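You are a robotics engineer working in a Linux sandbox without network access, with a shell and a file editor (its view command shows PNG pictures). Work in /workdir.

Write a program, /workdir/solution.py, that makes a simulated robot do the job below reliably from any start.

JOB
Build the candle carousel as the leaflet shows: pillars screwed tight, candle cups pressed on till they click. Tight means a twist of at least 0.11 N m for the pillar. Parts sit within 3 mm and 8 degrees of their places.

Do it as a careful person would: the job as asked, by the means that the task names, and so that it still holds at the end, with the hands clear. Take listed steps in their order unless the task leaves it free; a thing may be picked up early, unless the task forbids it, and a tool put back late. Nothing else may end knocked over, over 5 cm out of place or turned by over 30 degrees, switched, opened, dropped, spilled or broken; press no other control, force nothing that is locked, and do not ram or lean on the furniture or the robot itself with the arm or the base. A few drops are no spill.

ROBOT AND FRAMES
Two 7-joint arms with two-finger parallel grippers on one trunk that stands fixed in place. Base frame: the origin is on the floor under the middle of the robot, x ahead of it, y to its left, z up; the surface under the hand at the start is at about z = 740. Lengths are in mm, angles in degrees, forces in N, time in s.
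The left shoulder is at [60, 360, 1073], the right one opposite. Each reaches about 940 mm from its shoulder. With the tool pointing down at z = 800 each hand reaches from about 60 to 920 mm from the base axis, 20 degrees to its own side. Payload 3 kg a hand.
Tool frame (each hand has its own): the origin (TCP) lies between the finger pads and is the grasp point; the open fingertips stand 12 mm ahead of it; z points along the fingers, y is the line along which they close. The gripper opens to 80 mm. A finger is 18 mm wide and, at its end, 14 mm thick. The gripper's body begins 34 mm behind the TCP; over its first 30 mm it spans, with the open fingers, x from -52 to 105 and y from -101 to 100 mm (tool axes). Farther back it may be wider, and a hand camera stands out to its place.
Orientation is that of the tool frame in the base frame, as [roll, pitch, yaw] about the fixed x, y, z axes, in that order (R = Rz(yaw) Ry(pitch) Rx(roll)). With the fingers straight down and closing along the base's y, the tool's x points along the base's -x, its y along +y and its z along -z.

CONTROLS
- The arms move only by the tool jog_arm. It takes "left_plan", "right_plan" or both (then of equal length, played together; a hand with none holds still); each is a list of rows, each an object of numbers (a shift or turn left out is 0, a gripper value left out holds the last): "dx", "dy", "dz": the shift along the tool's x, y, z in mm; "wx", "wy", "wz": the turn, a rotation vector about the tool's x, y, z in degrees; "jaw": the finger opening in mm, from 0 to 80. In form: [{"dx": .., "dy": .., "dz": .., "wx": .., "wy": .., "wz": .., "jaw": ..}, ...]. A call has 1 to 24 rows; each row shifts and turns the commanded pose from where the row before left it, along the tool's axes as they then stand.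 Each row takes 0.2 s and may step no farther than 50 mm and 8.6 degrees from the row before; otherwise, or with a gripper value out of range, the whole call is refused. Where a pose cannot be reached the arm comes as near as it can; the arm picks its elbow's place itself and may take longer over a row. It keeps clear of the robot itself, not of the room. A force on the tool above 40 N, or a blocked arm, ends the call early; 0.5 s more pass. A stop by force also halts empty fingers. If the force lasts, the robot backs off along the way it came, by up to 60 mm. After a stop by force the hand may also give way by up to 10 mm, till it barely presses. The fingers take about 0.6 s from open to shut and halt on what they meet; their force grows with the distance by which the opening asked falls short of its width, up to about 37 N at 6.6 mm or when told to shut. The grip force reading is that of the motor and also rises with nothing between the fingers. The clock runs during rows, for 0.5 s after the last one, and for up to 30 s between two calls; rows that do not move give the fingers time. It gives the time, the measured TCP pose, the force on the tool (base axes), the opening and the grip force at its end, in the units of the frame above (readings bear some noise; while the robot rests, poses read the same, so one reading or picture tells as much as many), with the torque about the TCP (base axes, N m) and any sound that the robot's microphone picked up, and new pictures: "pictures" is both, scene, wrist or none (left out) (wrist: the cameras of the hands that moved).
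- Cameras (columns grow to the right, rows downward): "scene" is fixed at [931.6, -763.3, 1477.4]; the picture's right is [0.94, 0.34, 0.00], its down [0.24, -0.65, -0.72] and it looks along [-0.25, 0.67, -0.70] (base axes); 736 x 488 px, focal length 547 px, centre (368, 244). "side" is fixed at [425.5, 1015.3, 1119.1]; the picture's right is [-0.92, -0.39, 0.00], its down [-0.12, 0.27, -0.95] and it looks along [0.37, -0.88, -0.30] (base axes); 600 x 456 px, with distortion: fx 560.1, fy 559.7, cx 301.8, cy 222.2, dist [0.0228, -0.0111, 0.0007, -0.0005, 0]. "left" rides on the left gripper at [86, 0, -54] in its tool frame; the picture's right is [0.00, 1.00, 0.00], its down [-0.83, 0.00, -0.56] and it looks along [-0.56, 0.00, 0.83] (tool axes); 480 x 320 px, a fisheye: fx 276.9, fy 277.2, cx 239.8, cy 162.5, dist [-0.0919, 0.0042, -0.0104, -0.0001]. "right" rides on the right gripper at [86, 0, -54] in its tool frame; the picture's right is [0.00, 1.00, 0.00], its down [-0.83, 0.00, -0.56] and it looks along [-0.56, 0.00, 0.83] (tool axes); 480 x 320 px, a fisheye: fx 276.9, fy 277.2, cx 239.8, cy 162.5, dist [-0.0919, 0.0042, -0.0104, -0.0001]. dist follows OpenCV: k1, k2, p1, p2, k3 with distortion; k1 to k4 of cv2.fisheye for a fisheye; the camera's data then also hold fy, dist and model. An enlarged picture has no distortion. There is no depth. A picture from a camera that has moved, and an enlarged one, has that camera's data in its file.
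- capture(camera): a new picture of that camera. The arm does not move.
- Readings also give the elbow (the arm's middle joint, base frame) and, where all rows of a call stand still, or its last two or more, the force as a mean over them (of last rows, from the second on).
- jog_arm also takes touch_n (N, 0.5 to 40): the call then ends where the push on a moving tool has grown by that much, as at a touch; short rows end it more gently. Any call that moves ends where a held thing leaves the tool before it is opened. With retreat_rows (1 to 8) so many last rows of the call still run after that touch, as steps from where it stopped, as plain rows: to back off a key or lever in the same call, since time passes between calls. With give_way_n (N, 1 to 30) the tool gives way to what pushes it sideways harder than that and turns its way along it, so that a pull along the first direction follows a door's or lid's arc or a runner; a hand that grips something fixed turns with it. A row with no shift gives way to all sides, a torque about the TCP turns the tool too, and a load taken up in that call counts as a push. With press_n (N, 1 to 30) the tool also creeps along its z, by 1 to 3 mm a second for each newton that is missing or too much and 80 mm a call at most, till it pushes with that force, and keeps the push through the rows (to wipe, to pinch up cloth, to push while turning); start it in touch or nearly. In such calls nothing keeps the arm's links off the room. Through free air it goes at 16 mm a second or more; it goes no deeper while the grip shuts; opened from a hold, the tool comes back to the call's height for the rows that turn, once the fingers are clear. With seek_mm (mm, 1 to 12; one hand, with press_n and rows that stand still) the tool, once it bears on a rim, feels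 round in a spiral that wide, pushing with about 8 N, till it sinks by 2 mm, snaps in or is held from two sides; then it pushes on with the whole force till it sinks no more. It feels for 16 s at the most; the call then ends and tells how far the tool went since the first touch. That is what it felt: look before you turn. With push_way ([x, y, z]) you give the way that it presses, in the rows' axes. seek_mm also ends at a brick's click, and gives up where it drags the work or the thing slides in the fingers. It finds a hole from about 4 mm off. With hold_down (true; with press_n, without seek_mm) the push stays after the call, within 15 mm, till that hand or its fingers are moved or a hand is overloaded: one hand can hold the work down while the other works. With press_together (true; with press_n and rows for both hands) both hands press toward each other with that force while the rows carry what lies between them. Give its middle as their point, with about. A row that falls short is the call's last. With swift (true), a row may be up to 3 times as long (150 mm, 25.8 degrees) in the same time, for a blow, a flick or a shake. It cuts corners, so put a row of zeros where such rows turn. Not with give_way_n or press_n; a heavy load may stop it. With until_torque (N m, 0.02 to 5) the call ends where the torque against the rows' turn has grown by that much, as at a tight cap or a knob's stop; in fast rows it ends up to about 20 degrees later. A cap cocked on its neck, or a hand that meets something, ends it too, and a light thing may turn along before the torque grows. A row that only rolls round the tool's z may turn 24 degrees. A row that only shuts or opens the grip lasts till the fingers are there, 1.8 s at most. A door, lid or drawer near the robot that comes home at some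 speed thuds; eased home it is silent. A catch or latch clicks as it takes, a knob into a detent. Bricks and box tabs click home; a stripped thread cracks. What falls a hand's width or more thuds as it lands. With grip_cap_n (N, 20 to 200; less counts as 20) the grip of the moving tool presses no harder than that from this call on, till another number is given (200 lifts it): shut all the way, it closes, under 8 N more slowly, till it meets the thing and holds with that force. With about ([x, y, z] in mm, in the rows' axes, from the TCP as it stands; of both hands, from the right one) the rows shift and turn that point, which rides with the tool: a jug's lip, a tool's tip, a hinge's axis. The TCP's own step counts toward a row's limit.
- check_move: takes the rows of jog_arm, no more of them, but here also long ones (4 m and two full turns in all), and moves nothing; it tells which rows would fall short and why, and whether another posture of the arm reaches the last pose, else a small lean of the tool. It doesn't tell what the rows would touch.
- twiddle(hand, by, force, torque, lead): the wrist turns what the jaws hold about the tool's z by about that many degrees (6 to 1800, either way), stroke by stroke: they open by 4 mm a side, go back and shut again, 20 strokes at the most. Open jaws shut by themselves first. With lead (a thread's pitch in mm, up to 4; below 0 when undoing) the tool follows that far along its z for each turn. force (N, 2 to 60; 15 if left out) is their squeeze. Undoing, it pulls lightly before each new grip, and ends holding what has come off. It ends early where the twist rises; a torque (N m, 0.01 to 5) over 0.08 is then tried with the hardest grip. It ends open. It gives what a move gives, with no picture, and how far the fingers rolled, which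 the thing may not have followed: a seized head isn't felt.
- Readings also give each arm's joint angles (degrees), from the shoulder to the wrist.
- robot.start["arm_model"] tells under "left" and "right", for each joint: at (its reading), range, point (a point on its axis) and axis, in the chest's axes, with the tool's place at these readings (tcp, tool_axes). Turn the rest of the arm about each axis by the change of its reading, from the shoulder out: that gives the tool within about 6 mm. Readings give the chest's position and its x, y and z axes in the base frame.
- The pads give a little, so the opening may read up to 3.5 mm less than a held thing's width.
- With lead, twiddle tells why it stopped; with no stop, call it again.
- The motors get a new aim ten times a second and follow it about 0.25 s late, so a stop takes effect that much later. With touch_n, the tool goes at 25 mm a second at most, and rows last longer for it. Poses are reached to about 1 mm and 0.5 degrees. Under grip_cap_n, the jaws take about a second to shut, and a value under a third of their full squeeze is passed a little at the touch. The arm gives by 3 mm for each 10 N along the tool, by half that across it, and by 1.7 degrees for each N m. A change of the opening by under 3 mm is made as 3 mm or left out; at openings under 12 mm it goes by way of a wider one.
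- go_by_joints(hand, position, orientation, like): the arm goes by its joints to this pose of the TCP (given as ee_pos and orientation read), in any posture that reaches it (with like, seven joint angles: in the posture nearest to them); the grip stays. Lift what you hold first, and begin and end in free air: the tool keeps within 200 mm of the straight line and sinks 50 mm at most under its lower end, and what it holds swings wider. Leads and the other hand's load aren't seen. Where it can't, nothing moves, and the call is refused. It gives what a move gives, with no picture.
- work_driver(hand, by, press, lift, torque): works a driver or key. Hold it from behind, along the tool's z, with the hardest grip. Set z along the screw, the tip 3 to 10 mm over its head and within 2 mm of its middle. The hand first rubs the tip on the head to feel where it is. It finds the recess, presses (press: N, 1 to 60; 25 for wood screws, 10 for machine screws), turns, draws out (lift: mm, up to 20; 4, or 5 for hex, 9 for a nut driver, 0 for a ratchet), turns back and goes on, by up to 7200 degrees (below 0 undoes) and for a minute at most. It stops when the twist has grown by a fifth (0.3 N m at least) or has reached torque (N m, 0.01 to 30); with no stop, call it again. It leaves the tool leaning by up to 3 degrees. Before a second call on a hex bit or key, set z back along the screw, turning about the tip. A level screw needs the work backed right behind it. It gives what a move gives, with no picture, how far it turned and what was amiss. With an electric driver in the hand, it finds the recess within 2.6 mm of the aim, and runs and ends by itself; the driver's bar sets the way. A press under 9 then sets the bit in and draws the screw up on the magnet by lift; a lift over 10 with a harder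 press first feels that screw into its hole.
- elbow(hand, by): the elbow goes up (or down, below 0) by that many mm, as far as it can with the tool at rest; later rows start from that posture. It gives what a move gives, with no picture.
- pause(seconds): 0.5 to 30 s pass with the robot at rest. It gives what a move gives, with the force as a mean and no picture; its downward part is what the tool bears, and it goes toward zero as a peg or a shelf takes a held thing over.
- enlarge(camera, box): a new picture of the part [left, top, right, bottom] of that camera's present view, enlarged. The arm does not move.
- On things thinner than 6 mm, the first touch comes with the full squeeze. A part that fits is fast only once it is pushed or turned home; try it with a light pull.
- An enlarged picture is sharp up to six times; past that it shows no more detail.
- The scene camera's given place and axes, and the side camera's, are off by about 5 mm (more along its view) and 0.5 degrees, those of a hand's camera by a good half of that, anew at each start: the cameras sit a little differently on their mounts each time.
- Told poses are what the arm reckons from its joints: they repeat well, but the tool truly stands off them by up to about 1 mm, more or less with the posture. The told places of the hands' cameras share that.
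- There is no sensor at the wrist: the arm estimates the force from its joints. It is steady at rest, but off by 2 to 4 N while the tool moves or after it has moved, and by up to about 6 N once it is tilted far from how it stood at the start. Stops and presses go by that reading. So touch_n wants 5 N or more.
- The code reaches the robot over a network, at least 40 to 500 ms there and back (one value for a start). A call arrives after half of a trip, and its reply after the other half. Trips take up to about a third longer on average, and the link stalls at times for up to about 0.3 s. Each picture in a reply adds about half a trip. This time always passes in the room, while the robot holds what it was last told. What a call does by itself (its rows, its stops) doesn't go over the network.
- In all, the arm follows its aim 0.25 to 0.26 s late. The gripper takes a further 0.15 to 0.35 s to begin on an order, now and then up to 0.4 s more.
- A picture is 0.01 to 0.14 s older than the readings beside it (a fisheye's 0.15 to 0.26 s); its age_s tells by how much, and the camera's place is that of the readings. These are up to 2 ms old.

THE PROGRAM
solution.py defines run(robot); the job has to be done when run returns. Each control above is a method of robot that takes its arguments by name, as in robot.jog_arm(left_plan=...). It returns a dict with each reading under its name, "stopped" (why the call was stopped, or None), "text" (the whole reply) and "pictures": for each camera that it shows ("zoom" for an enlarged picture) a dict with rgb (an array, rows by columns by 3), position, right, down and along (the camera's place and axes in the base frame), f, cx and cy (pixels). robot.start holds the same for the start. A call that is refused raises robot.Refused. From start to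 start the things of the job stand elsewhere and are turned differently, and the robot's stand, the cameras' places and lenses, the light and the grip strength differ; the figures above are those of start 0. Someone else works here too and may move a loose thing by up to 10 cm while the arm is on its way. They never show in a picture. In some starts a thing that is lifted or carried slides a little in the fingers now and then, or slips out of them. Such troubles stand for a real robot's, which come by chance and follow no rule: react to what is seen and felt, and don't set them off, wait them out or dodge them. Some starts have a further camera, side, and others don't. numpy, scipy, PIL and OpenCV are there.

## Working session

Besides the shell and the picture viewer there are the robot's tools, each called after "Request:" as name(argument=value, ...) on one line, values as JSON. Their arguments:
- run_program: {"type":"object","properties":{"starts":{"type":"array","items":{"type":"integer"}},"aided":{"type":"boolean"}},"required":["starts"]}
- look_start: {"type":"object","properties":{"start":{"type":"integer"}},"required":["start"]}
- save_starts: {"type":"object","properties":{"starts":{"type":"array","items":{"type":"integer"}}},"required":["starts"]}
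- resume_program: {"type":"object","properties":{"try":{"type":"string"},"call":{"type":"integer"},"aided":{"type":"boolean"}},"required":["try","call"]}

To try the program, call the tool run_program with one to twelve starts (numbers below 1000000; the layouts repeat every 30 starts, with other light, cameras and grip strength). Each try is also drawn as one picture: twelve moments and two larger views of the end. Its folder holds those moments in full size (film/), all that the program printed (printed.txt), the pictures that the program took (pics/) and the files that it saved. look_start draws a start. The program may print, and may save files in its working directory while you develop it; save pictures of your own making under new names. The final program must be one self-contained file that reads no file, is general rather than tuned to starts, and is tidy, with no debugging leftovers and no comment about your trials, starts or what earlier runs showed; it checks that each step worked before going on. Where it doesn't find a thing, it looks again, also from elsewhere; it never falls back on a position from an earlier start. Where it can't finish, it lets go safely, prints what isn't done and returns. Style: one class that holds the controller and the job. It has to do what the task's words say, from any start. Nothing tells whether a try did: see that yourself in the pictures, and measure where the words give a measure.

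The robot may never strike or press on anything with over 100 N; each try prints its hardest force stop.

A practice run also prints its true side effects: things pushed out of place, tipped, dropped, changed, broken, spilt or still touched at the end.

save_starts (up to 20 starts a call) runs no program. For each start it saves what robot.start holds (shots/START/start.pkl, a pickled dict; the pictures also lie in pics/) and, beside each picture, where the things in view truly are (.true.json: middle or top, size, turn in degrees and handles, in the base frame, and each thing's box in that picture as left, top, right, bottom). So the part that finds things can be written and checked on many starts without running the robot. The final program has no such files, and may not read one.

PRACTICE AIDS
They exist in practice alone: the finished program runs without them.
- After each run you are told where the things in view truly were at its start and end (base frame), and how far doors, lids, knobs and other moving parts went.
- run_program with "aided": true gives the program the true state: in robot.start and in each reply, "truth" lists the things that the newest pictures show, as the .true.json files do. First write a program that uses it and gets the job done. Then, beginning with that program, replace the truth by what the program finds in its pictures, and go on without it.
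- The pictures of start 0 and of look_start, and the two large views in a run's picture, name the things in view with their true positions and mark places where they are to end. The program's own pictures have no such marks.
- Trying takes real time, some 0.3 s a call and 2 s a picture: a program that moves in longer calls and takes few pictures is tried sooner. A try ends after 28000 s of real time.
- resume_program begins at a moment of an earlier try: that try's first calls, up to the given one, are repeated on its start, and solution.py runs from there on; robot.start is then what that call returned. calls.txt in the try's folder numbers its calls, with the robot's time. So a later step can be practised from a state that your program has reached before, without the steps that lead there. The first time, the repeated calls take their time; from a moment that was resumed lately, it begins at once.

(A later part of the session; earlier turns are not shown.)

```bash
cd /workdir; cat src/4_job.py
```

```text
    # ------------------------------------------------------------------ choosing

    @staticmethod
    def gape(item, rough=False):
        """How wide the fingers open round a part."""
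        return WIDTHS[item.kind] + 9 + 7 * (lean(item.pose) > 45 or rough and item.kind in ('house', 'dog'))

    def eases(self, item, pose, maps, rough=True):
        """For each hand, way to hold the part and like turn of it: how easily it is held at this pose."""
        tools = pose @ self.grasps(item.kind)
        eases, ways = np.zeros((2, *tools.shape[:2])), len(GRASPS[item.kind])
        eases[:, :ways] = [self.ease(hand, tools[:ways], self.gape(item), maps) for hand in HANDS]
        if rough and item.kind in ROUGH:
            eases[:, ways:] = [self.ease(hand, tools[ways:], self.gape(item, True), maps) for hand in HANDS]
        return eases

    def pair(self, item, take, leave):
        """The best hold that suits both ends: its score, hand and grasp, and the like turn that the part ends with."""
        grasps, ends = self.grasps(item.kind), np.array([take.max(2), leave.max(2)])
        tilts, rough = np.degrees(np.arcsin(grasps[:, 0, 2, 0])), np.arange(len(grasps)) >= len(GRASPS[item.kind])
        shallow = (grasps[:, 0, :2, 3] * grasps[:, 0, :2, 2]).sum(1) < -3
        scores = 10 + np.minimum(ends.min(0), 7) + 0.1 * ends.sum(0) - 0.08 * abs(tilts) - 1.5 * (tilts > 1)
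        scores = (scores - 3 * rough - 2 * shallow) * (ends.min(0) > 0)
        hand, way = np.unravel_index(scores.argmax(), scores.shape)
        grasp, other = (grasps[way, end[hand, way].argmax()] for end in (take, leave))
        return SimpleNamespace(score=scores.max(), hand=list(HANDS)[hand], grasp=grasp, rough=rough[way],
                               turn=other @ np.linalg.inv(grasp), leave=leave)

    def plan(self, item, goal):
        maps = self.relief(self.besides(item))
        return self.pair(item, self.eases(item, item.pose, maps, False), self.eases(item, goal, maps, False))

    def free_spots(self, item, hands, radius, avoid=()):
        """Places on the table, with this radius clear and in reach of these hands: the roomiest near the part first."""
        taken = self.relief(self.besides(item))[0] > self.table + 3
        room = cv2.distanceTransform(np.uint8(~taken), cv2.DIST_L2, 5)[::2, ::2] * CELL
        for pose in (self.the('base').pose, self.site, *avoid):
            room = np.minimum(room, self.distances(pose[:3, 3]) - 165)
        room = np.minimum(room, self.inland + 10) - radius
        stretch = np.max([self.distances((60, 360 * HANDS[hand])) for hand in hands], 0)
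        scores = np.minimum(room, 75) - 0.08 * self.distances(item.pose[:3, 3]) - 0.4 * np.maximum(stretch - 650, 0)
        scores[(room < 20) | (stretch > 790)] = -np.inf
        for _ in range(14):
            spot = CORNER + 2 * CELL * np.array(np.unravel_index(scores.argmax(), scores.shape))
            if np.isfinite(scores.max()):
                yield shift(*spot, self.table)
            scores[self.distances(spot) < 55] = -np.inf

    def has_room(self, points, poses, heights):
        """At which of these poses on the table the points of a part keep clear of the things on a map."""
        return self.rise([heights], np.array([carry(pose, points).T for pose in poses]))[0] < 4

    def roomy_pose(self, item, hand, grasp, attitudes, maps, later=()):
        """Where to leave the part in one of these attitudes, with room for one of the later grasps; or None."""
        for spot in self.free_spots(item, [hand], min(shape(item.kind).radius, 25)):
            poses = np.array([spot @ turn(z=angle) @ resting(item.kind, attitude)
                              for attitude in attitudes for angle in range(0, 360, 15)])
            eases = self.ease(hand, poses @ grasp, self.gape(item), maps)
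            eases *= self.has_room(skin(item.kind), poses, maps[-2])
            if len(later):
                eases = np.minimum(eases, self.ease(hand, poses[:, None] @ later, self.gape(item), maps, 4).max(1))
            if eases.any():
                return poses[np.where(eases, eases - 0.3 * np.array([lean(pose) for pose in poses]), -np.inf).argmax()]
        return None

    def set_aside(self, item, wanted=None, avoid=()):
        """Puts a part down on a free spot; if the eases at a goal are given, so that it can be taken on to there."""
        maps = self.relief(self.besides(item))
        take = self.eases(item, item.pose, maps)
        leave = take if wanted is None else wanted
        if not take.any() or not leave.any():
            return False
        hands = [hand for hand, *ends in zip(HANDS, take, leave) if all(end.any() for end in ends)][-1:] or HANDS
        radius = np.hypot(*shape(item.kind).corners.T[:2]).max()
        for spot in self.free_spots(item, hands, min(radius, 25) if len(hands) > 1 else radius, avoid):
            options = []
            for pose in [spot @ turn(z=angle) for angle in range(0, SAME_AFTER.get(item.kind, 15), 30)]:
                between = self.eases(item, pose, maps) * self.has_room(skin(item.kind), [pose], maps[-2])[0]
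                first = self.pair(item, take, between)
                second = self.pair(item, between, between if wanted is None else leave)
                options.append((first.score * second.score, first, pose @ first.turn))
            score, first, pose = max(options, key=lambda option: option[0])
            if score > 0:
                self.pick(item, first)
                self.set_down(pose, heading(pose @ first.grasp))
                if item.kind in ('house', 'dog'):
                    self.inspect(item)
                return True
        return False

    def make_way(self, item, tools):
        """If the hands get to none of these poses round a part, sets aside a part that blocks the freest of them."""
        def eases(parts):
            maps = self.relief(parts)
            return np.concatenate([self.ease(hand, tools, self.gape(item), maps) for hand in HANDS])

        tools = tools.reshape(-1, 4, 4)
        near = [other for other in self.besides(item)
                if self.is_loose(other) and np.linalg.norm((other.pose - tools[0])[:2, 3]) < 330]
        at_best = eases(self.besides(item, *near))
        if eases(self.besides(item)).any() or not at_best.any():
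            return False
        blocks = np.array([eases([other]) == 0 for other in near])
        way = np.argmin(np.where(at_best > 0, blocks.sum(0) - at_best / 20, np.inf))
        tool = tools[way % len(tools)]
        return any(self.set_aside(other, avoid=(tool, tool @ shift(z=-170)))
                   for other, blocking in zip(near, blocks[:, way]) if blocking)

    def is_loose(self, item):
        return item.kind in GRASPS and item not in self.stack(self.the('base'))

    # ------------------------------------------------------------------ fallen and stranded parts

    def crosswise(self, item, station, ways):
        """Tool poses round a lying part, so far along its axis, by (turn from that axis, tilt), that clear it."""
        (x, y, z), floor = carry(item.pose, (0, 0, station)), corners_of(item)[:, 2].min()
        side, tools = np.degrees(np.arctan2(item.pose[1, 2], item.pose[0, 2])), []
        for angle, tilt in ways:
            attitude = pointing(side + angle, tilt)
            lowest = floor + 2 - carry(attitude, shape('finger').corners)[:, 2].min()
            tools.append(shift(x, y, max(z, lowest)) @ attitude)
        body = np.array([carry(tool, np.r_[skin('palm'), skin('wrist')]).T for tool in tools])
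        return np.array(tools)[self.rise(self.relief([item], [1.5])[:1], body)[0] < 0]

    def lay_over(self, item, tools, attitudes, maps, later=()):
        """Takes a lying part at one of these tool poses and leaves it in one of these attitudes, if there is a way."""
        grasps = np.linalg.inv(item.pose) @ tools
        eases = np.array([self.ease(hand, tools, self.gape(item), maps) for hand in HANDS])
        askew = abs(grasps[:, 2, 1]) * (item.kind != 'cup')
        scores = np.minimum(eases, 5) - 15 * askew - np.linspace(0, 5, len(tools))
        for hand, way in sorted(np.argwhere(eases), key=lambda index: -scores[tuple(index)])[:6]:
            plan = SimpleNamespace(hand=list(HANDS)[hand], grasp=grasps[way], rough=False)
            pose = self.roomy_pose(item, plan.hand, plan.grasp, attitudes, maps, later)
            if pose is not None:
                self.pick(item, plan)
                self.set_down(pose, heading(pose @ plan.grasp))
                self.put_at(item, shift(*pose[:2, 3], self.table) if lean(pose) < 45 else pose)
                item.doubtful = True
                return True
        return False

    def stand_up(self, item):
        """Takes a fallen part across its axis and swings it upright; failing that, lays it so that this can be done."""
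        gap = corners_of(item)[:, 2].min() - self.table
        self.put_at(item, shift(z=-gap * (gap < 5)) @ item.pose)
        maps, slant, own = self.relief(self.besides(item)), lean(item.pose), np.linalg.inv(item.pose)
        level = turn(z=-np.degrees(np.arctan2(item.pose[1, 2], item.pose[0, 2]))) @ item.pose
        leans = (100, 115) if slant > 150 else (0, 6, 12, 18) if shape(item.kind).radius < 35 else (0,)
        swung = [turn(y=end - slant) @ level for end in leans]
        raising = self.crosswise(item, WAISTS[item.kind], ((180, 50), (0, -31), (180, 44)))
        raising = raising[[any(self.roomy_pose(item, hand, own @ tool, swung, maps) is not None for hand in HANDS)
                           for tool in raising]]
        angles = range(0, 360, 45) if item.kind == 'cup' else (0, 180, -20, 20, 160, 200)
        shifting = np.concatenate([self.crosswise(item, station, product(angles, (0, -20, 25, 42, 50)))
                                   for station in (shape(item.kind).middle[2], WAISTS[item.kind])])
        if self.lay_over(item, raising, swung, maps) or self.lay_over(item, shifting, [level], maps, own @ raising):
            return
        if self.make_way(item, shifting):
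            self.stand_up(item)
        elif not self.rake(item):
            raise RuntimeError(f'the fallen {item.kind} cannot be taken up')

    def strokes(self, item, beam):
        """The ways to push a part with the side of the beam's far end: a score, the beam's way and the hands' eases."""
        maps, spot = self.relief(self.besides(item, beam)), shift(*corners_of(item).mean(0)[:2], self.table)
        height = 27 if item.kind == 'fan' else 2.5
        for angle, side, slope in product(range(-90, 91, 10), (-1, 1), (0, 25)):
            start = spot @ turn(z=angle)
            points = carry(np.linalg.inv(start) @ item.pose, skin(item.kind))
            gap = (side * points[points[:, 2] > height, 1]).max() + 18
            behind = shift(25 - 0.7 * slope, side * gap, height) @ turn(y=slope) @ shift(-85)
            body, eases = np.r_[points, carry(behind, skin('beam'))], 5 * (self.grasps('beam')[..., 0, 3] < -60)
            for way in range(0, 161, 20):
                end = start @ shift(y=-side * way)
                eases = np.minimum(eases, self.eases(beam, end @ behind, maps))
                if not eases.any() or not self.has_room(body, [end], maps[1])[0]:
                    break
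                before, after = (np.hypot(pose[0, 3] - 60, abs(pose[1, 3]) - 360) for pose in (start, end))
                if way > 20 and after < before + 10 and self.inland.flat[self.distances(end[:3, 3]).argmin()] > 70:
                    holds = self.eases(item, shift(*end[:3, 3]) @ turn(z=heading(item.pose)), maps)
                    worth = np.count_nonzero(holds) ** 0.5 + (before - after - 8) / 100
                    yield eases.max() * worth, np.array([start, end, end @ shift(y=side * 8)]) @ behind, eases

    def rake(self, item):
        """Draws a part that no hand gets to nearer, with the crossbeam. Returns whether there was a way."""
        beam = self.the('beam')
        score, path, eases = max(self.strokes(item, beam), key=lambda stroke: stroke[0], default=(0, None, None))
        for _ in range(3 * (score > 0 and item is not beam)):
            plan = self.pair(beam, self.eases(beam, beam.pose, self.relief(self.besides(beam))), eases)
            if plan.score > 0:
                self.pick(beam, plan)
                self.travel(plan.hand, path[0] @ plan.turn @ self.grasp, 40)
                self.measure_held(self.glance(plan.hand))
                item.doubtful = True
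                self.glide(plan.hand, path @ plan.turn @ self.grasp, 5, touch_n=9)
                self.put_at(item, shift(*(path[1] - path[0])[:3, 3]) @ item.pose)
                self.let_go()
                return True
            if not (self.set_aside(beam, eases) or self.make_way(beam, beam.pose @ self.grasps('beam'))):
                break
        return False

    # ------------------------------------------------------------------ handling

    def pick(self, item, plan, rise=30):
        hand, self.opened = plan.hand, self.gape(item, plan.rough)
        self.use(hand)
        self.jaws(hand, self.opened)
        self.travel(hand, item.pose @ plan.grasp, 55)
        view, item.doubtful = self.glance(hand), True
        turns = 12 if lean(item.pose) > 45 else 5 * (item.kind in (*SAME_AFTER, 'platter', 'fan'))
        if self.measure(item, [view], (7, 7, 0, 0, 0, turns)) < 0.12 or self.seen(item, [view]) < 0.1:
            raise RuntimeError(f'the {item.kind} is not where it was')
        tool = item.pose @ plan.grasp
        self.glide(hand, [shift(z=(self.aims[hand] - tool)[2, 3]) @ tool, tool], 8, touch_n=9)
        if not 0.45 * WIDTHS[item.kind] < self.jaws(hand, 0) < self.opened - 3:
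            raise RuntimeError(f'the fingers missed the {item.kind}')
        self.held, self.origin, item.holder, item.doubtful = item, (item.pose, item.holder), None, False
        self.grasp = np.linalg.inv(item.pose) @ self.tool(hand)
        if plan.rough and item.kind in ('house', 'dog'):
            self.orient(item, [self.close_view(hand, corners_of(item))], 45, 3)
            self.grasp = np.linalg.inv(item.pose) @ self.tool(hand)
        if rise:
            self.lift(rise)
        self.measure_held(self.held_view(), rise > 0)

    def held_view(self):
        """A view of the held part, and of where it would hang if it had slid."""
        form, pose = shape(self.held.kind), self.held.pose
        if form.radius > 80:
            return self.wide_view(self.active)
        return self.close_view(self.active, np.concatenate([carry(shift(z=z) @ pose, form.corners) for z in (0, -24)]))

    def measure_held(self, view, slides=True):
        """Finds how the part sits in the fingers, in which it may have slid and swung."""
        item, tool = self.held, self.tool(self.active)
        if self.reading[self.active + '_opening'] < 3:
            raise RuntimeError(f'the {item.kind} has slipped out of the fingers')
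        frame = shift(*tool[:3, 3]) @ turn(z=heading(tool))
< truncated lines 241-399 >
...          return self.sight_ring(goal, view)
        return goal if item.kind == 'platter' else self.sight_seat(holder, seat, view)

    def is_seated(self, goal):
        """Whether the held part, which bears on something, has gone home. A cup is pressed till it clicks."""
        item, hand = self.held, self.active
        if (item.pose - goal)[2, 3] > ENTERED[item.kind]:
            return False
        if item.kind in RINGS:
            return self.foot_tint(self.close_view(hand, carry(goal, lathe((18, -4), (18, 20))))) > self.bare_tint + 0.15
        if item.kind == 'cup':
            for force in (14, 20, 26, 30):
                self.press(hand, force, [{}] * 8)
                if any(sound in self.reading['text'] for sound in ('snap', 'click')):
                    return True
            return False
        return True

    def room_at(self, goals):
        """How easily the hand, as it now holds its part, brings it down to each of these poses."""
        return self.ease(self.active, goals @ self.grasp, self.opened - 4, self.relief(self.besides(self.held)), 0)

    def insert(self, holder, seat):
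        """Sets the held part into or onto its seat. Where it bears too high, it is lifted and tried a little aside."""
        item, hand, depth = self.held, self.active, DEPTHS[self.held.kind]
        if item.kind not in SAME_AFTER:
            angles = np.arange(-12, 13, 2)
            room = np.minimum(self.room_at(holder.pose @ seat @ [turn(z=angle) for angle in angles]), 7)
            seat = seat @ turn(z=angles[np.argmax(np.convolve(room, (1, 2, 1), 'same') - abs(angles) / 20)])
        self.travel(hand, holder.pose @ seat @ self.grasp, depth + 35)
        for x, y in PECKS:
            view = self.glance(hand)
            if self.measure(self.the('base'), [view], (5, 5, 0, 0, 0, 0)) < 0.12:
                raise RuntimeError('the base is not where it was')
            if item.kind in RINGS:
                self.measure_spin(view)
            self.measure_held(self.held_view())
            if not self.room_at((holder.pose @ seat)[None]):
                raise RuntimeError(f'the way the {item.kind} sits in the fingers leaves the hand no room')
            aside = shift(*carry(turn(z=heading(self.tool(hand))), (x, y, 0)))
            goal = aside @ self.line_up(holder, seat)
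            self.glide(hand, [shift(z=depth + 4) @ goal @ self.grasp], 8, touch_n=9)
            if item.kind == 'beam' and not self.move(hand, [shift(z=26) @ goal @ self.grasp], 2.5, touch_n=6):
                goal = aside @ holder.pose @ seat
                self.glide(hand, [shift(z=22) @ goal @ self.grasp])
            if (item.pose - goal)[2, 3] < 30:
                self.touch_down(goal)
                self.press(hand, 6, [{}] * (3 + int((item.pose - goal)[2, 3] / 3)))
                if self.is_seated(goal):
                    return
            self.lift(depth + 22 - (item.pose - goal)[2, 3])
        raise RuntimeError(f'the {item.kind} does not go into its place')

    # ------------------------------------------------------------------ the job

    def in_the_way(self, site):
        """What stands on the base's way to a site, or too near that site."""
        base, found = self.the('base'), []
        line = np.linspace(base.pose[:2, 3], site[:2, 3], 12)
        for item in self.besides(base):
            points = carry(item.pose, np.concatenate(shape(item.kind).dots)[::5])
            gaps = np.linalg.norm(points[:, None, :2] - line, axis=2)
            wanted = np.interp(points[:, 2] - self.table, (30, 45, 140, 165), (122, 135, 150, 190))
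            if gaps[:, 2:].min() < 116 or (gaps[:, -1] < wanted).any():
                found.append(item)
        return found

    def choose_site(self):
        """A place for the base within easy reach of both hands, with its studs in line with the right arm."""
        def trouble(spot):
            weights = [100 if item.holder or item.kind not in GRASPS else 1 + shape(item.kind).radius / 80
                       for item in self.in_the_way(spot)]
            return sum(weights) + np.hypot(spot[0, 3] - 660, (spot[1, 3] + 30) / 2) / 40

        spots = [shift(x, y, self.table) for x in range(648, 700, 12) for y in range(-110, 50, 10)]
        angles = np.array((10, 0, -10, -18))
        sites = np.array([[spot @ turn(z=angle) for angle in angles] for spot in spots])
        fixed = [item for item in self.parts if item.kind in ('leaflet', 'rack', 'candle')]
        at_ring = self.ease('right', sites @ shift(y=-34, z=56) @ pointing(-90, -33), 35, self.relief(fixed))
        at_stud = self.postures('right', (sites @ shift(70, z=180) @ pointing(0)).reshape(-1, 4, 4))[1]
        troubles = (np.array([[trouble(spot)] for spot in spots]) + 0.5 * np.maximum(7 - at_ring, 0)
                    + np.maximum(10 - at_stud.reshape(at_ring.shape), 0) - angles / 50)
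        return sites[np.unravel_index(troubles.argmin(), troubles.shape)]

    def gather(self):
        """Fetches nearer each part that the hands will no longer get to once the pillars and the platter stand."""
        towers = [new_part('pillar', self.site @ turn(z=angle) @ seat) for angle in (-25, 0, 10) for seat in STUDS]
        towers.append(new_part('platter', self.site @ shift(z=24)))
        maps = self.relief(towers + [item for item in self.parts if item.kind in ('leaflet', 'rack')])
        for item in self.parts:
            if self.is_loose(item) and not item.holder and not self.eases(item, item.pose, maps).any():
                for _ in range(4):
                    if self.set_aside(item) or not self.make_way(item, item.pose @ self.grasps(item.kind)):
                        break

    def draw_base_near(self):
        """Clears the site and brings the bare base there."""
        base = self.the('base')
        for _ in range(3):
            self.put_at(base, base.pose @ turn(z=180 * (abs(wrap(heading(self.site) - heading(base.pose))) > 90)))
            for item in self.in_the_way(self.site):
                if item.kind in GRASPS and not item.holder and not self.set_aside(item):
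                    raise RuntimeError(f'the {item.kind} cannot be cleared away')
            off = np.linalg.inv(self.site) @ base.pose
            if abs(heading(off)) < 7 and np.linalg.norm(off[:2, 3]) < 12:
                return
            if not self.slide(base, self.site, 8):
                break
        raise RuntimeError('the base cannot be brought within reach')

    def wind_back(self, collar, angle):
        """Lets go, stands the hand upright and rolls it to so many degrees before the middle of its wrist's range."""
        hand = self.active
        self.jaws(hand, 31)
        self.glide(hand, [collar @ pointing(heading(self.aims[hand]))], 8)
        roll = (self.reading[hand + '_joint angles'][6] + 45) * HANDS[hand] - angle
        self.aims[hand] = self.aims[hand] @ turn(z=roll)
        number = int(abs(roll) / 23.5) + 1
        self.jog(hand, [{'wz': roll / number}] * number)

    def base_swing(self, pillar):
        """Rises from a pillar and measures by how many degrees the base has swung round it."""
        base, before = self.the('base'), heading(self.the('base').pose)
        self.jaws(self.active, 31)
        self.lift(85)
        view = self.wide_view(self.active)
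        self.measure(base, [view], (3, 3, 0, 0, 0, 10), pillar.pose, [turn(z=angle) for angle in range(0, -61, -15)])
        self.measure(base, [view], (2, 2, 0, 0, 0, 3))
        return wrap(before - heading(base.pose))

    def resists(self, pillar, angle):
        """Turns a pillar; returns whether it stopped the fingers with the full twist, or took the base along."""
        hand = self.active
        self.reading.update(self.robot.twiddle(hand=hand, by=angle, force=20, torque=TIGHT, lead=1))
        self.aims[hand] = tool = self.tool(hand)
        if 'twist' in (self.reading['stopped'] or ''):
            return True
        swing = self.base_swing(pillar)
        self.glide(hand, [tool], 10, touch_n=9)
        return swing > 6

    def screw(self, pillar, strokes):
        """Runs a pillar down by long strokes, feels for the thread's end, nips it up and tries the twist."""
        hand, base = self.active, self.the('base')
        collar = shift(*pillar.pose[:2, 3], base.pose[2, 3] + 143)
        self.wind_back(collar, 120 if strokes else 0)
        for left in reversed(range(strokes)):
            self.jaws(hand, 0)
            if self.jog(hand, [{'wz': 24}] * 10 + [{'dz': 0.6}, {'jaw': 31}] + [{'wz': -24}] * (10 if left else 8)):
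                raise RuntimeError('a pillar does not turn')
        self.aims[hand] = self.tool(hand)
        for angle in [130] * (strokes > 0) + [45] * 26:
            if self.resists(pillar, angle):
                self.wind_back(shift(z=-2) @ collar, 0)
                self.jaws(hand, 0)
                self.press(hand, 9, [{}] * 2 + [{'wz': 3}] * 4)
                if self.resists(pillar, 8):
                    break
        else:
            raise RuntimeError('a pillar does not come tight')
        pillar.fast = True
        self.base_swing(pillar)

    def tighten(self, pillar):
        """Comes back to a pillar that stands on its stud but is not yet tight."""
        self.use('right')
        self.jaws('right', 31)
        self.travel('right', shift(*pillar.pose[:2, 3], self.table + 143) @ pointing(-90), 55)
        self.measure(self.the('base'), [self.glance('right')], (5, 5, 0, 0, 0, 5))
        self.glide('right', [shift(*(pillar.pose - self.aims['right'])[:2, 3]) @ self.aims['right']])
        self.screw(pillar, 0)

    def present_ring(self, item, platter, seat):
        """Turns the platter so that the hand gets to a ring between the pillars."""
        now, options = platter.pose, []
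        take = self.eases(item, item.pose, self.relief(self.besides(item)))
        for angle in range(-180, 180, 10):
            self.put_at(platter, now @ turn(z=angle))
            x, y = (np.linalg.inv(self.the('base').pose) @ platter.pose @ seat)[:2, 3]
            if abs(y) > 1.43 * abs(x):
                leave = self.eases(item, platter.pose @ seat, self.relief(self.besides(item)), False)
                handy = leave * (take.any((1, 2), keepdims=True) | ~take.any())
                plans = (self.pair(item, *ends) for ends in ((leave, leave), (handy, handy), (take, leave)))
                options.append((np.dot((1, 0.3, 0.3), [plan.score for plan in plans]), angle))
        self.put_at(platter, now)
        scores, angles = np.array(options).T
        angle = angles[np.argmax(scores + 0.3 * np.minimum(np.roll(scores, 1), np.roll(scores, -1)) + (angles == 0))]
        if angle and not self.slide(platter, now @ turn(z=angle), 0):
            raise RuntimeError('the platter cannot be turned')

    def square_platter(self):
        """Turns the platter to stand between the pillars as it does in the leaflet."""
        platter = self.the('platter')
        angle = wrap(heading(self.the('base').pose) - heading(platter.pose), 180)
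        if abs(angle) > 4:
            self.slide(platter, platter.pose @ turn(z=angle), 0)

    def mount(self, kind, holder, seat):
        """Brings a part of this kind to its seat and fixes it there."""
        items = [item for item in self.parts if item.kind == kind and self.is_loose(item)]
        if kind in ('house', 'dog'):
            self.inspect(items[0])
        if kind in RINGS:
            self.present_ring(items[0], holder, seat)
        if kind == 'beam':
            self.square_platter()
        seat = self.fetch(items, holder, seat)
        item, hand = self.held, self.active
        self.insert(holder, seat)
        if kind == 'pillar':
            self.put_at(holder, shift(*(item.pose - holder.pose @ seat)[:2, 3]) @ holder.pose)
        self.held, item.holder, item.pose, item.fast = None, holder, holder.pose @ seat, kind == 'cup'
        if kind == 'pillar':
            return self.screw(item, 4)
        self.jaws(hand, self.opened)
        self.lift(50)
        view = self.glance(hand)
        self.measure(self.the('base'), [view], (4, 4, 0, 0, 0, 1))
        if self.seen(item, [view]) < 0.1 or not self.stays(item, [view]):
            item.doubtful = True
            raise RuntimeError(f'the {kind} has not stayed in its place')

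    def empty_seats(self):
        """The leaflet's steps that are still to do, in its order: a kind of part, its holder and its pose on that."""
        base, platter = self.the('base'), self.the('platter')
        cups = [item for item in self.stack(base) if item.kind == 'cup']
        seats = [*(('pillar', base, seat) for seat in STUDS), ('platter', base, shift(z=24)),
                 *((kind, platter, seat) for kind, seat in RINGS.items()), *(('cup', base, seat) for seat in PEGS),
                 *(('candle', cup, shift(z=12)) for cup in cups),
                 ('beam', base, shift(z=145)), ('fan', platter, shift(z=154))]
        return [(kind, holder, seat) for kind, holder, seat in seats
                if not any(item.kind == kind and item.holder is holder
                           and np.linalg.norm((item.pose - holder.pose @ seat)[:3, 3]) < 20 for item in self.parts)]

    def slack_pillars(self):
        return [item for item in self.stack(self.the('base')) if item.kind == 'pillar' and not item.fast]

    def work(self):
        """Looks over the table and does what is left. Returns True if that look found nothing left to do."""
        self.survey()
        if self.site is None:
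            self.site = self.choose_site()
        for item in self.parts:
            if lean(item.pose) > 45:
                self.stand_up(item)
                return False
        if not self.empty_seats():
            return True
        if len(self.stack(self.the('base'))) == 1:
            self.gather()
            self.draw_base_near()
        for pillar in self.slack_pillars():
            self.tighten(pillar)
        while self.empty_seats():
            self.mount(*self.empty_seats()[0])
        return False

    def run(self):
        """Works on till the carousel is seen to be whole, or till several rounds in a row have got no further."""
        fewest, idle, done = np.inf, 0, False
        while idle < 8 and not done:
            try:
                done = self.work()
            except Exception as mishap:
                print(f'Looking again, because {mishap}.')
                with suppress(Exception):
                    self.let_go()
            left = len(self.empty_seats())
            fewest, idle = min(fewest, left), idle + 1 if left >= fewest else 0
        for hand in HANDS:
            with suppress(Exception):
                self.park(hand)
        undone = [f'place a {kind}' for kind, _, _ in self.empty_seats()]
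        undone += ['tighten a pillar'] * len(self.slack_pillars())
        print('The carousel is built.' if done else f'Not done: {", ".join(undone) or "the last check"}.')
```

```bash
cd /workdir; sed -n 236,402p src/4_job.py
```

```text
        """Finds how the part sits in the fingers, in which it may have slid and swung."""
        item, tool = self.held, self.tool(self.active)
        if self.reading[self.active + '_opening'] < 3:
            raise RuntimeError(f'the {item.kind} has slipped out of the fingers')
        frame = shift(*tool[:3, 3]) @ turn(z=heading(tool))
        form = shape(item.kind)
        turns = 5 if item.kind in ('platter', 'fan') or lean(item.pose) > 45 else 1.5 * (item.kind == 'beam')
        sway = 1.5 * (item.kind in ('candle', 'pillar'))
        support, pose = self.locate(item, [view], (3, 2, 2 if form.radius < 35 else slides, sway, 0, turns), frame)
        if slides and item.kind != 'base':
            self.put_at(item, pose)
            self.measure(item, [view], (7, 1, 5, 0, 12, 0), frame, [shift(z=z) for z in (0, -8, -16, -24)])
            gain = self.measure(item, [view], (2, 1, 2, sway / 2, 4, turns), frame) - support
            change = np.linalg.norm(carry(item.pose, form.corners) - carry(pose, form.corners), axis=1).max()
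            if gain > 0.06 and change > 3.5:
                pose = item.pose
        self.put_at(item, pose)
        self.grasp = np.linalg.inv(pose) @ tool

    def lift(self, height):
        self.glide(self.active, [shift(z=height) @ self.aims[self.active]], 5 + height / 8)

    def touch_down(self, goal):
        """Lowers the held part till it bears, allowing for how far the hand has settled beside its aim."""
        tool = shift(*(self.aims[self.active] - self.tool(self.active))[:2, 3]) @ goal @ self.grasp
        if not self.move(self.active, [shift(z=5) @ tool], 2.5, touch_n=6):
            self.move(self.active, [shift(z=-3) @ tool], 1, touch_n=6)
        if self.reading[self.active + '_opening'] < 3:
            raise RuntimeError(f'the {self.held.kind} has slipped out of the fingers')

    def release(self, holder=None):
        item, hand = self.held, self.active
        self.held, item.holder = None, holder
        self.jaws(hand, self.opened)
        self.lift(45)

    def set_down(self, pose, azimuth):
        """Sets the held part on the table at this pose, turned so that the hand's camera is toward the azimuth."""
        item, hand, spot = self.held, self.active, shift(*carry(pose, shape(self.held.kind).middle))
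        pose = spot @ turn(z=azimuth - heading(pose @ self.grasp)) @ np.linalg.inv(spot) @ pose
        self.travel(hand, pose @ self.grasp, 25)
        self.measure_held(self.held_view())
        self.touch_down(pose)
        self.put_at(item, shift(*(item.pose - pose)[:2, 3]) @ pose)
        self.release()

    def let_go(self):
        """Frees the hand after a mishap. What it still holds is put on a free spot; what it lost has to be found."""
        item, hand = self.held, self.active
        if item:
            item.doubtful = True
            with suppress(RuntimeError):
                self.measure_held(self.held_view())
                attitudes = [item.pose, np.eye(4)] if lean(item.pose) < 45 else [item.pose]
                maps = self.relief(self.besides(item))
                was_lifted = item.kind != 'base' and not (item.kind == 'platter' and self.origin[1])
                for back in (0, 12, 24) if was_lifted else ():
                    pose = self.roomy_pose(item, hand, self.grasp @ shift(z=-back), attitudes, maps)
                    if pose is not None:
                        return self.set_down(pose, heading(pose @ self.grasp))
            if self.held and self.reading[hand + '_opening'] > 3:
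                self.move(hand, [shift(z=self.table - item.pose[2, 3] - 5) @ self.aims[hand]], 3, touch_n=6)
            elif self.held:
                self.put_at(item, self.origin[0])
                item.holder = self.origin[1]
        self.held = None
        if hand:
            self.jaws(hand, self.opened)
            self.move(hand, [shift(z=50) @ self.aims[hand]], 10)

    def slide(self, item, goal, rise):
        """Carries the base, or turns the platter, along a low and straight way."""
        holder, angle, way = item.holder, wrap(heading(goal) - heading(item.pose)), (goal - item.pose)[:3, 3]
        shares = np.linspace(0, 1, 3 + int(abs(angle) / 14))
        path = np.array([shift(*way * share) @ item.pose @ turn(z=angle * share) for share in shares])
        maps = self.relief(self.besides(*self.stack(item)))
        eases = np.min([self.eases(item, pose, maps, False) for pose in path], 0)
        plan = self.pair(item, eases, eases)
        if plan.score <= 0:
            return False
        self.pick(item, plan, 0)
        self.glide(plan.hand, shift(*(item.pose - path[0])[:2, 3], rise) @ path @ self.grasp, 15)
        if rise:
            self.touch_down(goal)
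        self.put_at(item, goal)
        self.release(holder)
        self.lift(70 if rise else 10)
        view = self.glance(plan.hand)
        self.measure(self.the('base'), [view], (6, 6, 0, 0, 0, 0))
        if (self.measure_spin(view) if holder else self.orient(item, [view], 180, 2)) < 0.15:
            item.doubtful = True
            raise RuntimeError(f'the {item.kind} is not where it was put')
        return True

    def fetch(self, items, holder, seat):
        """Takes up the handiest of these parts so that it can go to the seat; returns the seat, with its like turn."""
        for _ in range(7):
            goal = holder.pose @ seat
            options = [(self.plan(item, goal), item) for item in items]
            plan, item = max(options, key=lambda option: option[0].score * (1 + option[1].pose[1, 3] / 2000))
            if plan.score > 0:
                self.pick(item, plan)
                return seat @ plan.turn
            grasps = self.grasps(item.kind)
            if not (any(self.set_aside(item, plan.leave) for plan, item in options)
                    or self.make_way(item, goal @ grasps[:len(GRASPS[item.kind])])
                    or any(self.make_way(item, item.pose @ grasps) for item in items)):
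                break
        if not self.eases(item, item.pose, self.relief(self.besides(item))).any() and self.rake(item):
            raise RuntimeError(f'the {item.kind} had to be raked nearer')
        raise RuntimeError(f'no way was found to bring the {item.kind} to its place')

    def sight_seat(self, holder, seat, view):
        """Where a close view shows a stud, a peg or a cup."""
        def near(points):
            return np.linalg.norm(points[:, :2] - seat[:2, 3], axis=1) < 15.5

        return self.locate(holder, [view], (4, 4, 0, 0, 0, 0), holder.pose @ seat, focus=near)[1] @ seat

    def sight_ring(self, goal, view):
        """Measures the held figure's foot and the ring below it in one view; returns where the ring is."""
        item, facing = self.held, shift(z=4) @ turn(z=heading(self.tool(self.active)))
        foot, ring = new_part(item.kind, item.pose), new_part('ring', goal)
        for spread in ((5, 3, 4, 5, 5, 0), (1.5, 1, 1.5, 3, 3, 0)):
            frame = shift(*foot.pose[:3, 3]) @ facing
            self.fit([foot], [view], spread, [], frame, 4000, lambda points: points[:, 2] < 8.5)
        for spread in ((4, 4, 3, 0, 0, 0), (1.5, 1, 1.5, 0, 0, 0)):
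            self.fit([ring], [view], spread, [foot], shift(*ring.pose[:3, 3]) @ facing, 3000)
        self.put_at(item, shift(*(foot.pose - item.pose)[:3, 3]) @ item.pose)
        self.grasp, self.bare_tint = np.linalg.inv(item.pose) @ self.tool(self.active), self.foot_tint(view)
        return polar(0.3, heading(facing)) @ ring.pose

    def foot_tint(self, view):
        """How blue, against red, the view is low on the held figure's foot. The ring is bluer than the foot."""
        front = shift(*self.held.pose[:3, 3]) @ turn(z=heading(self.tool(self.active)))
        points = carry(front, [polar(11, angle, z)[:3, 3] for angle in range(-40, 41, 10) for z in (1.2, 1.8, 2.4)])
        red, _, blue = self.sample(view.rgb, self.project(view, points)[None])[0].T
        return np.median(np.log((blue + 4) / (red + 4)))

    def sight_shaft(self, holder, seat):
        """Measures the held part and the tip of the platter's shaft; returns the seat's pose under that tip."""
        hand, platter = self.active, self.the('platter')
        view = self.wide_view(hand)
        self.measure_held(view)
        self.measure(self.the('base'), [view], (3, 3, 0, 0, 0, 2), focus=lambda points: points[:, 2] > 60)
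        view, goal = self.close_view(hand, carry(platter.pose, lathe((20, 120), (20, 175)))), holder.pose @ seat
        _, shaft = self.locate(platter, [view], (1.5, 1.5, 0, 1, 1, 0), platter.pose,
                               focus=lambda points: points[:, 2] > 110)
        return shift(*np.clip((shaft @ shift(z=170) - goal)[:2, 3], -1.3, 1.3)) @ goal

    def line_up(self, holder, seat):
        """Looks at the seat and at the held part; returns the pose that the part is to be brought to."""
        item, hand, goal = self.held, self.active, holder.pose @ seat
        hover = shift(z=DEPTHS[item.kind] + 22) @ goal @ self.grasp
        if item.kind in ('beam', 'fan'):
            self.glide(hand, [hover @ shift(y=45)], 15, touch_n=9)
            return self.sight_shaft(holder, seat)
        hides_seat = item.kind == 'pillar' or item.kind == 'cup' and hover[2, 0] > 0.1
        self.glide(hand, [polar(-8 * hides_seat, heading(hover)) @ hover], 8, touch_n=9)
        foot = lathe((15, 0), (15, 25))
        view = self.close_view(hand, np.r_[carry(goal, foot), carry(item.pose, foot)])
        self.measure_held(view, False)
        if item.kind in RINGS:
            return self.sight_ring(goal, view)
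        return goal if item.kind == 'platter' else self.sight_seat(holder, seat, view)

    def is_seated(self, goal):
```

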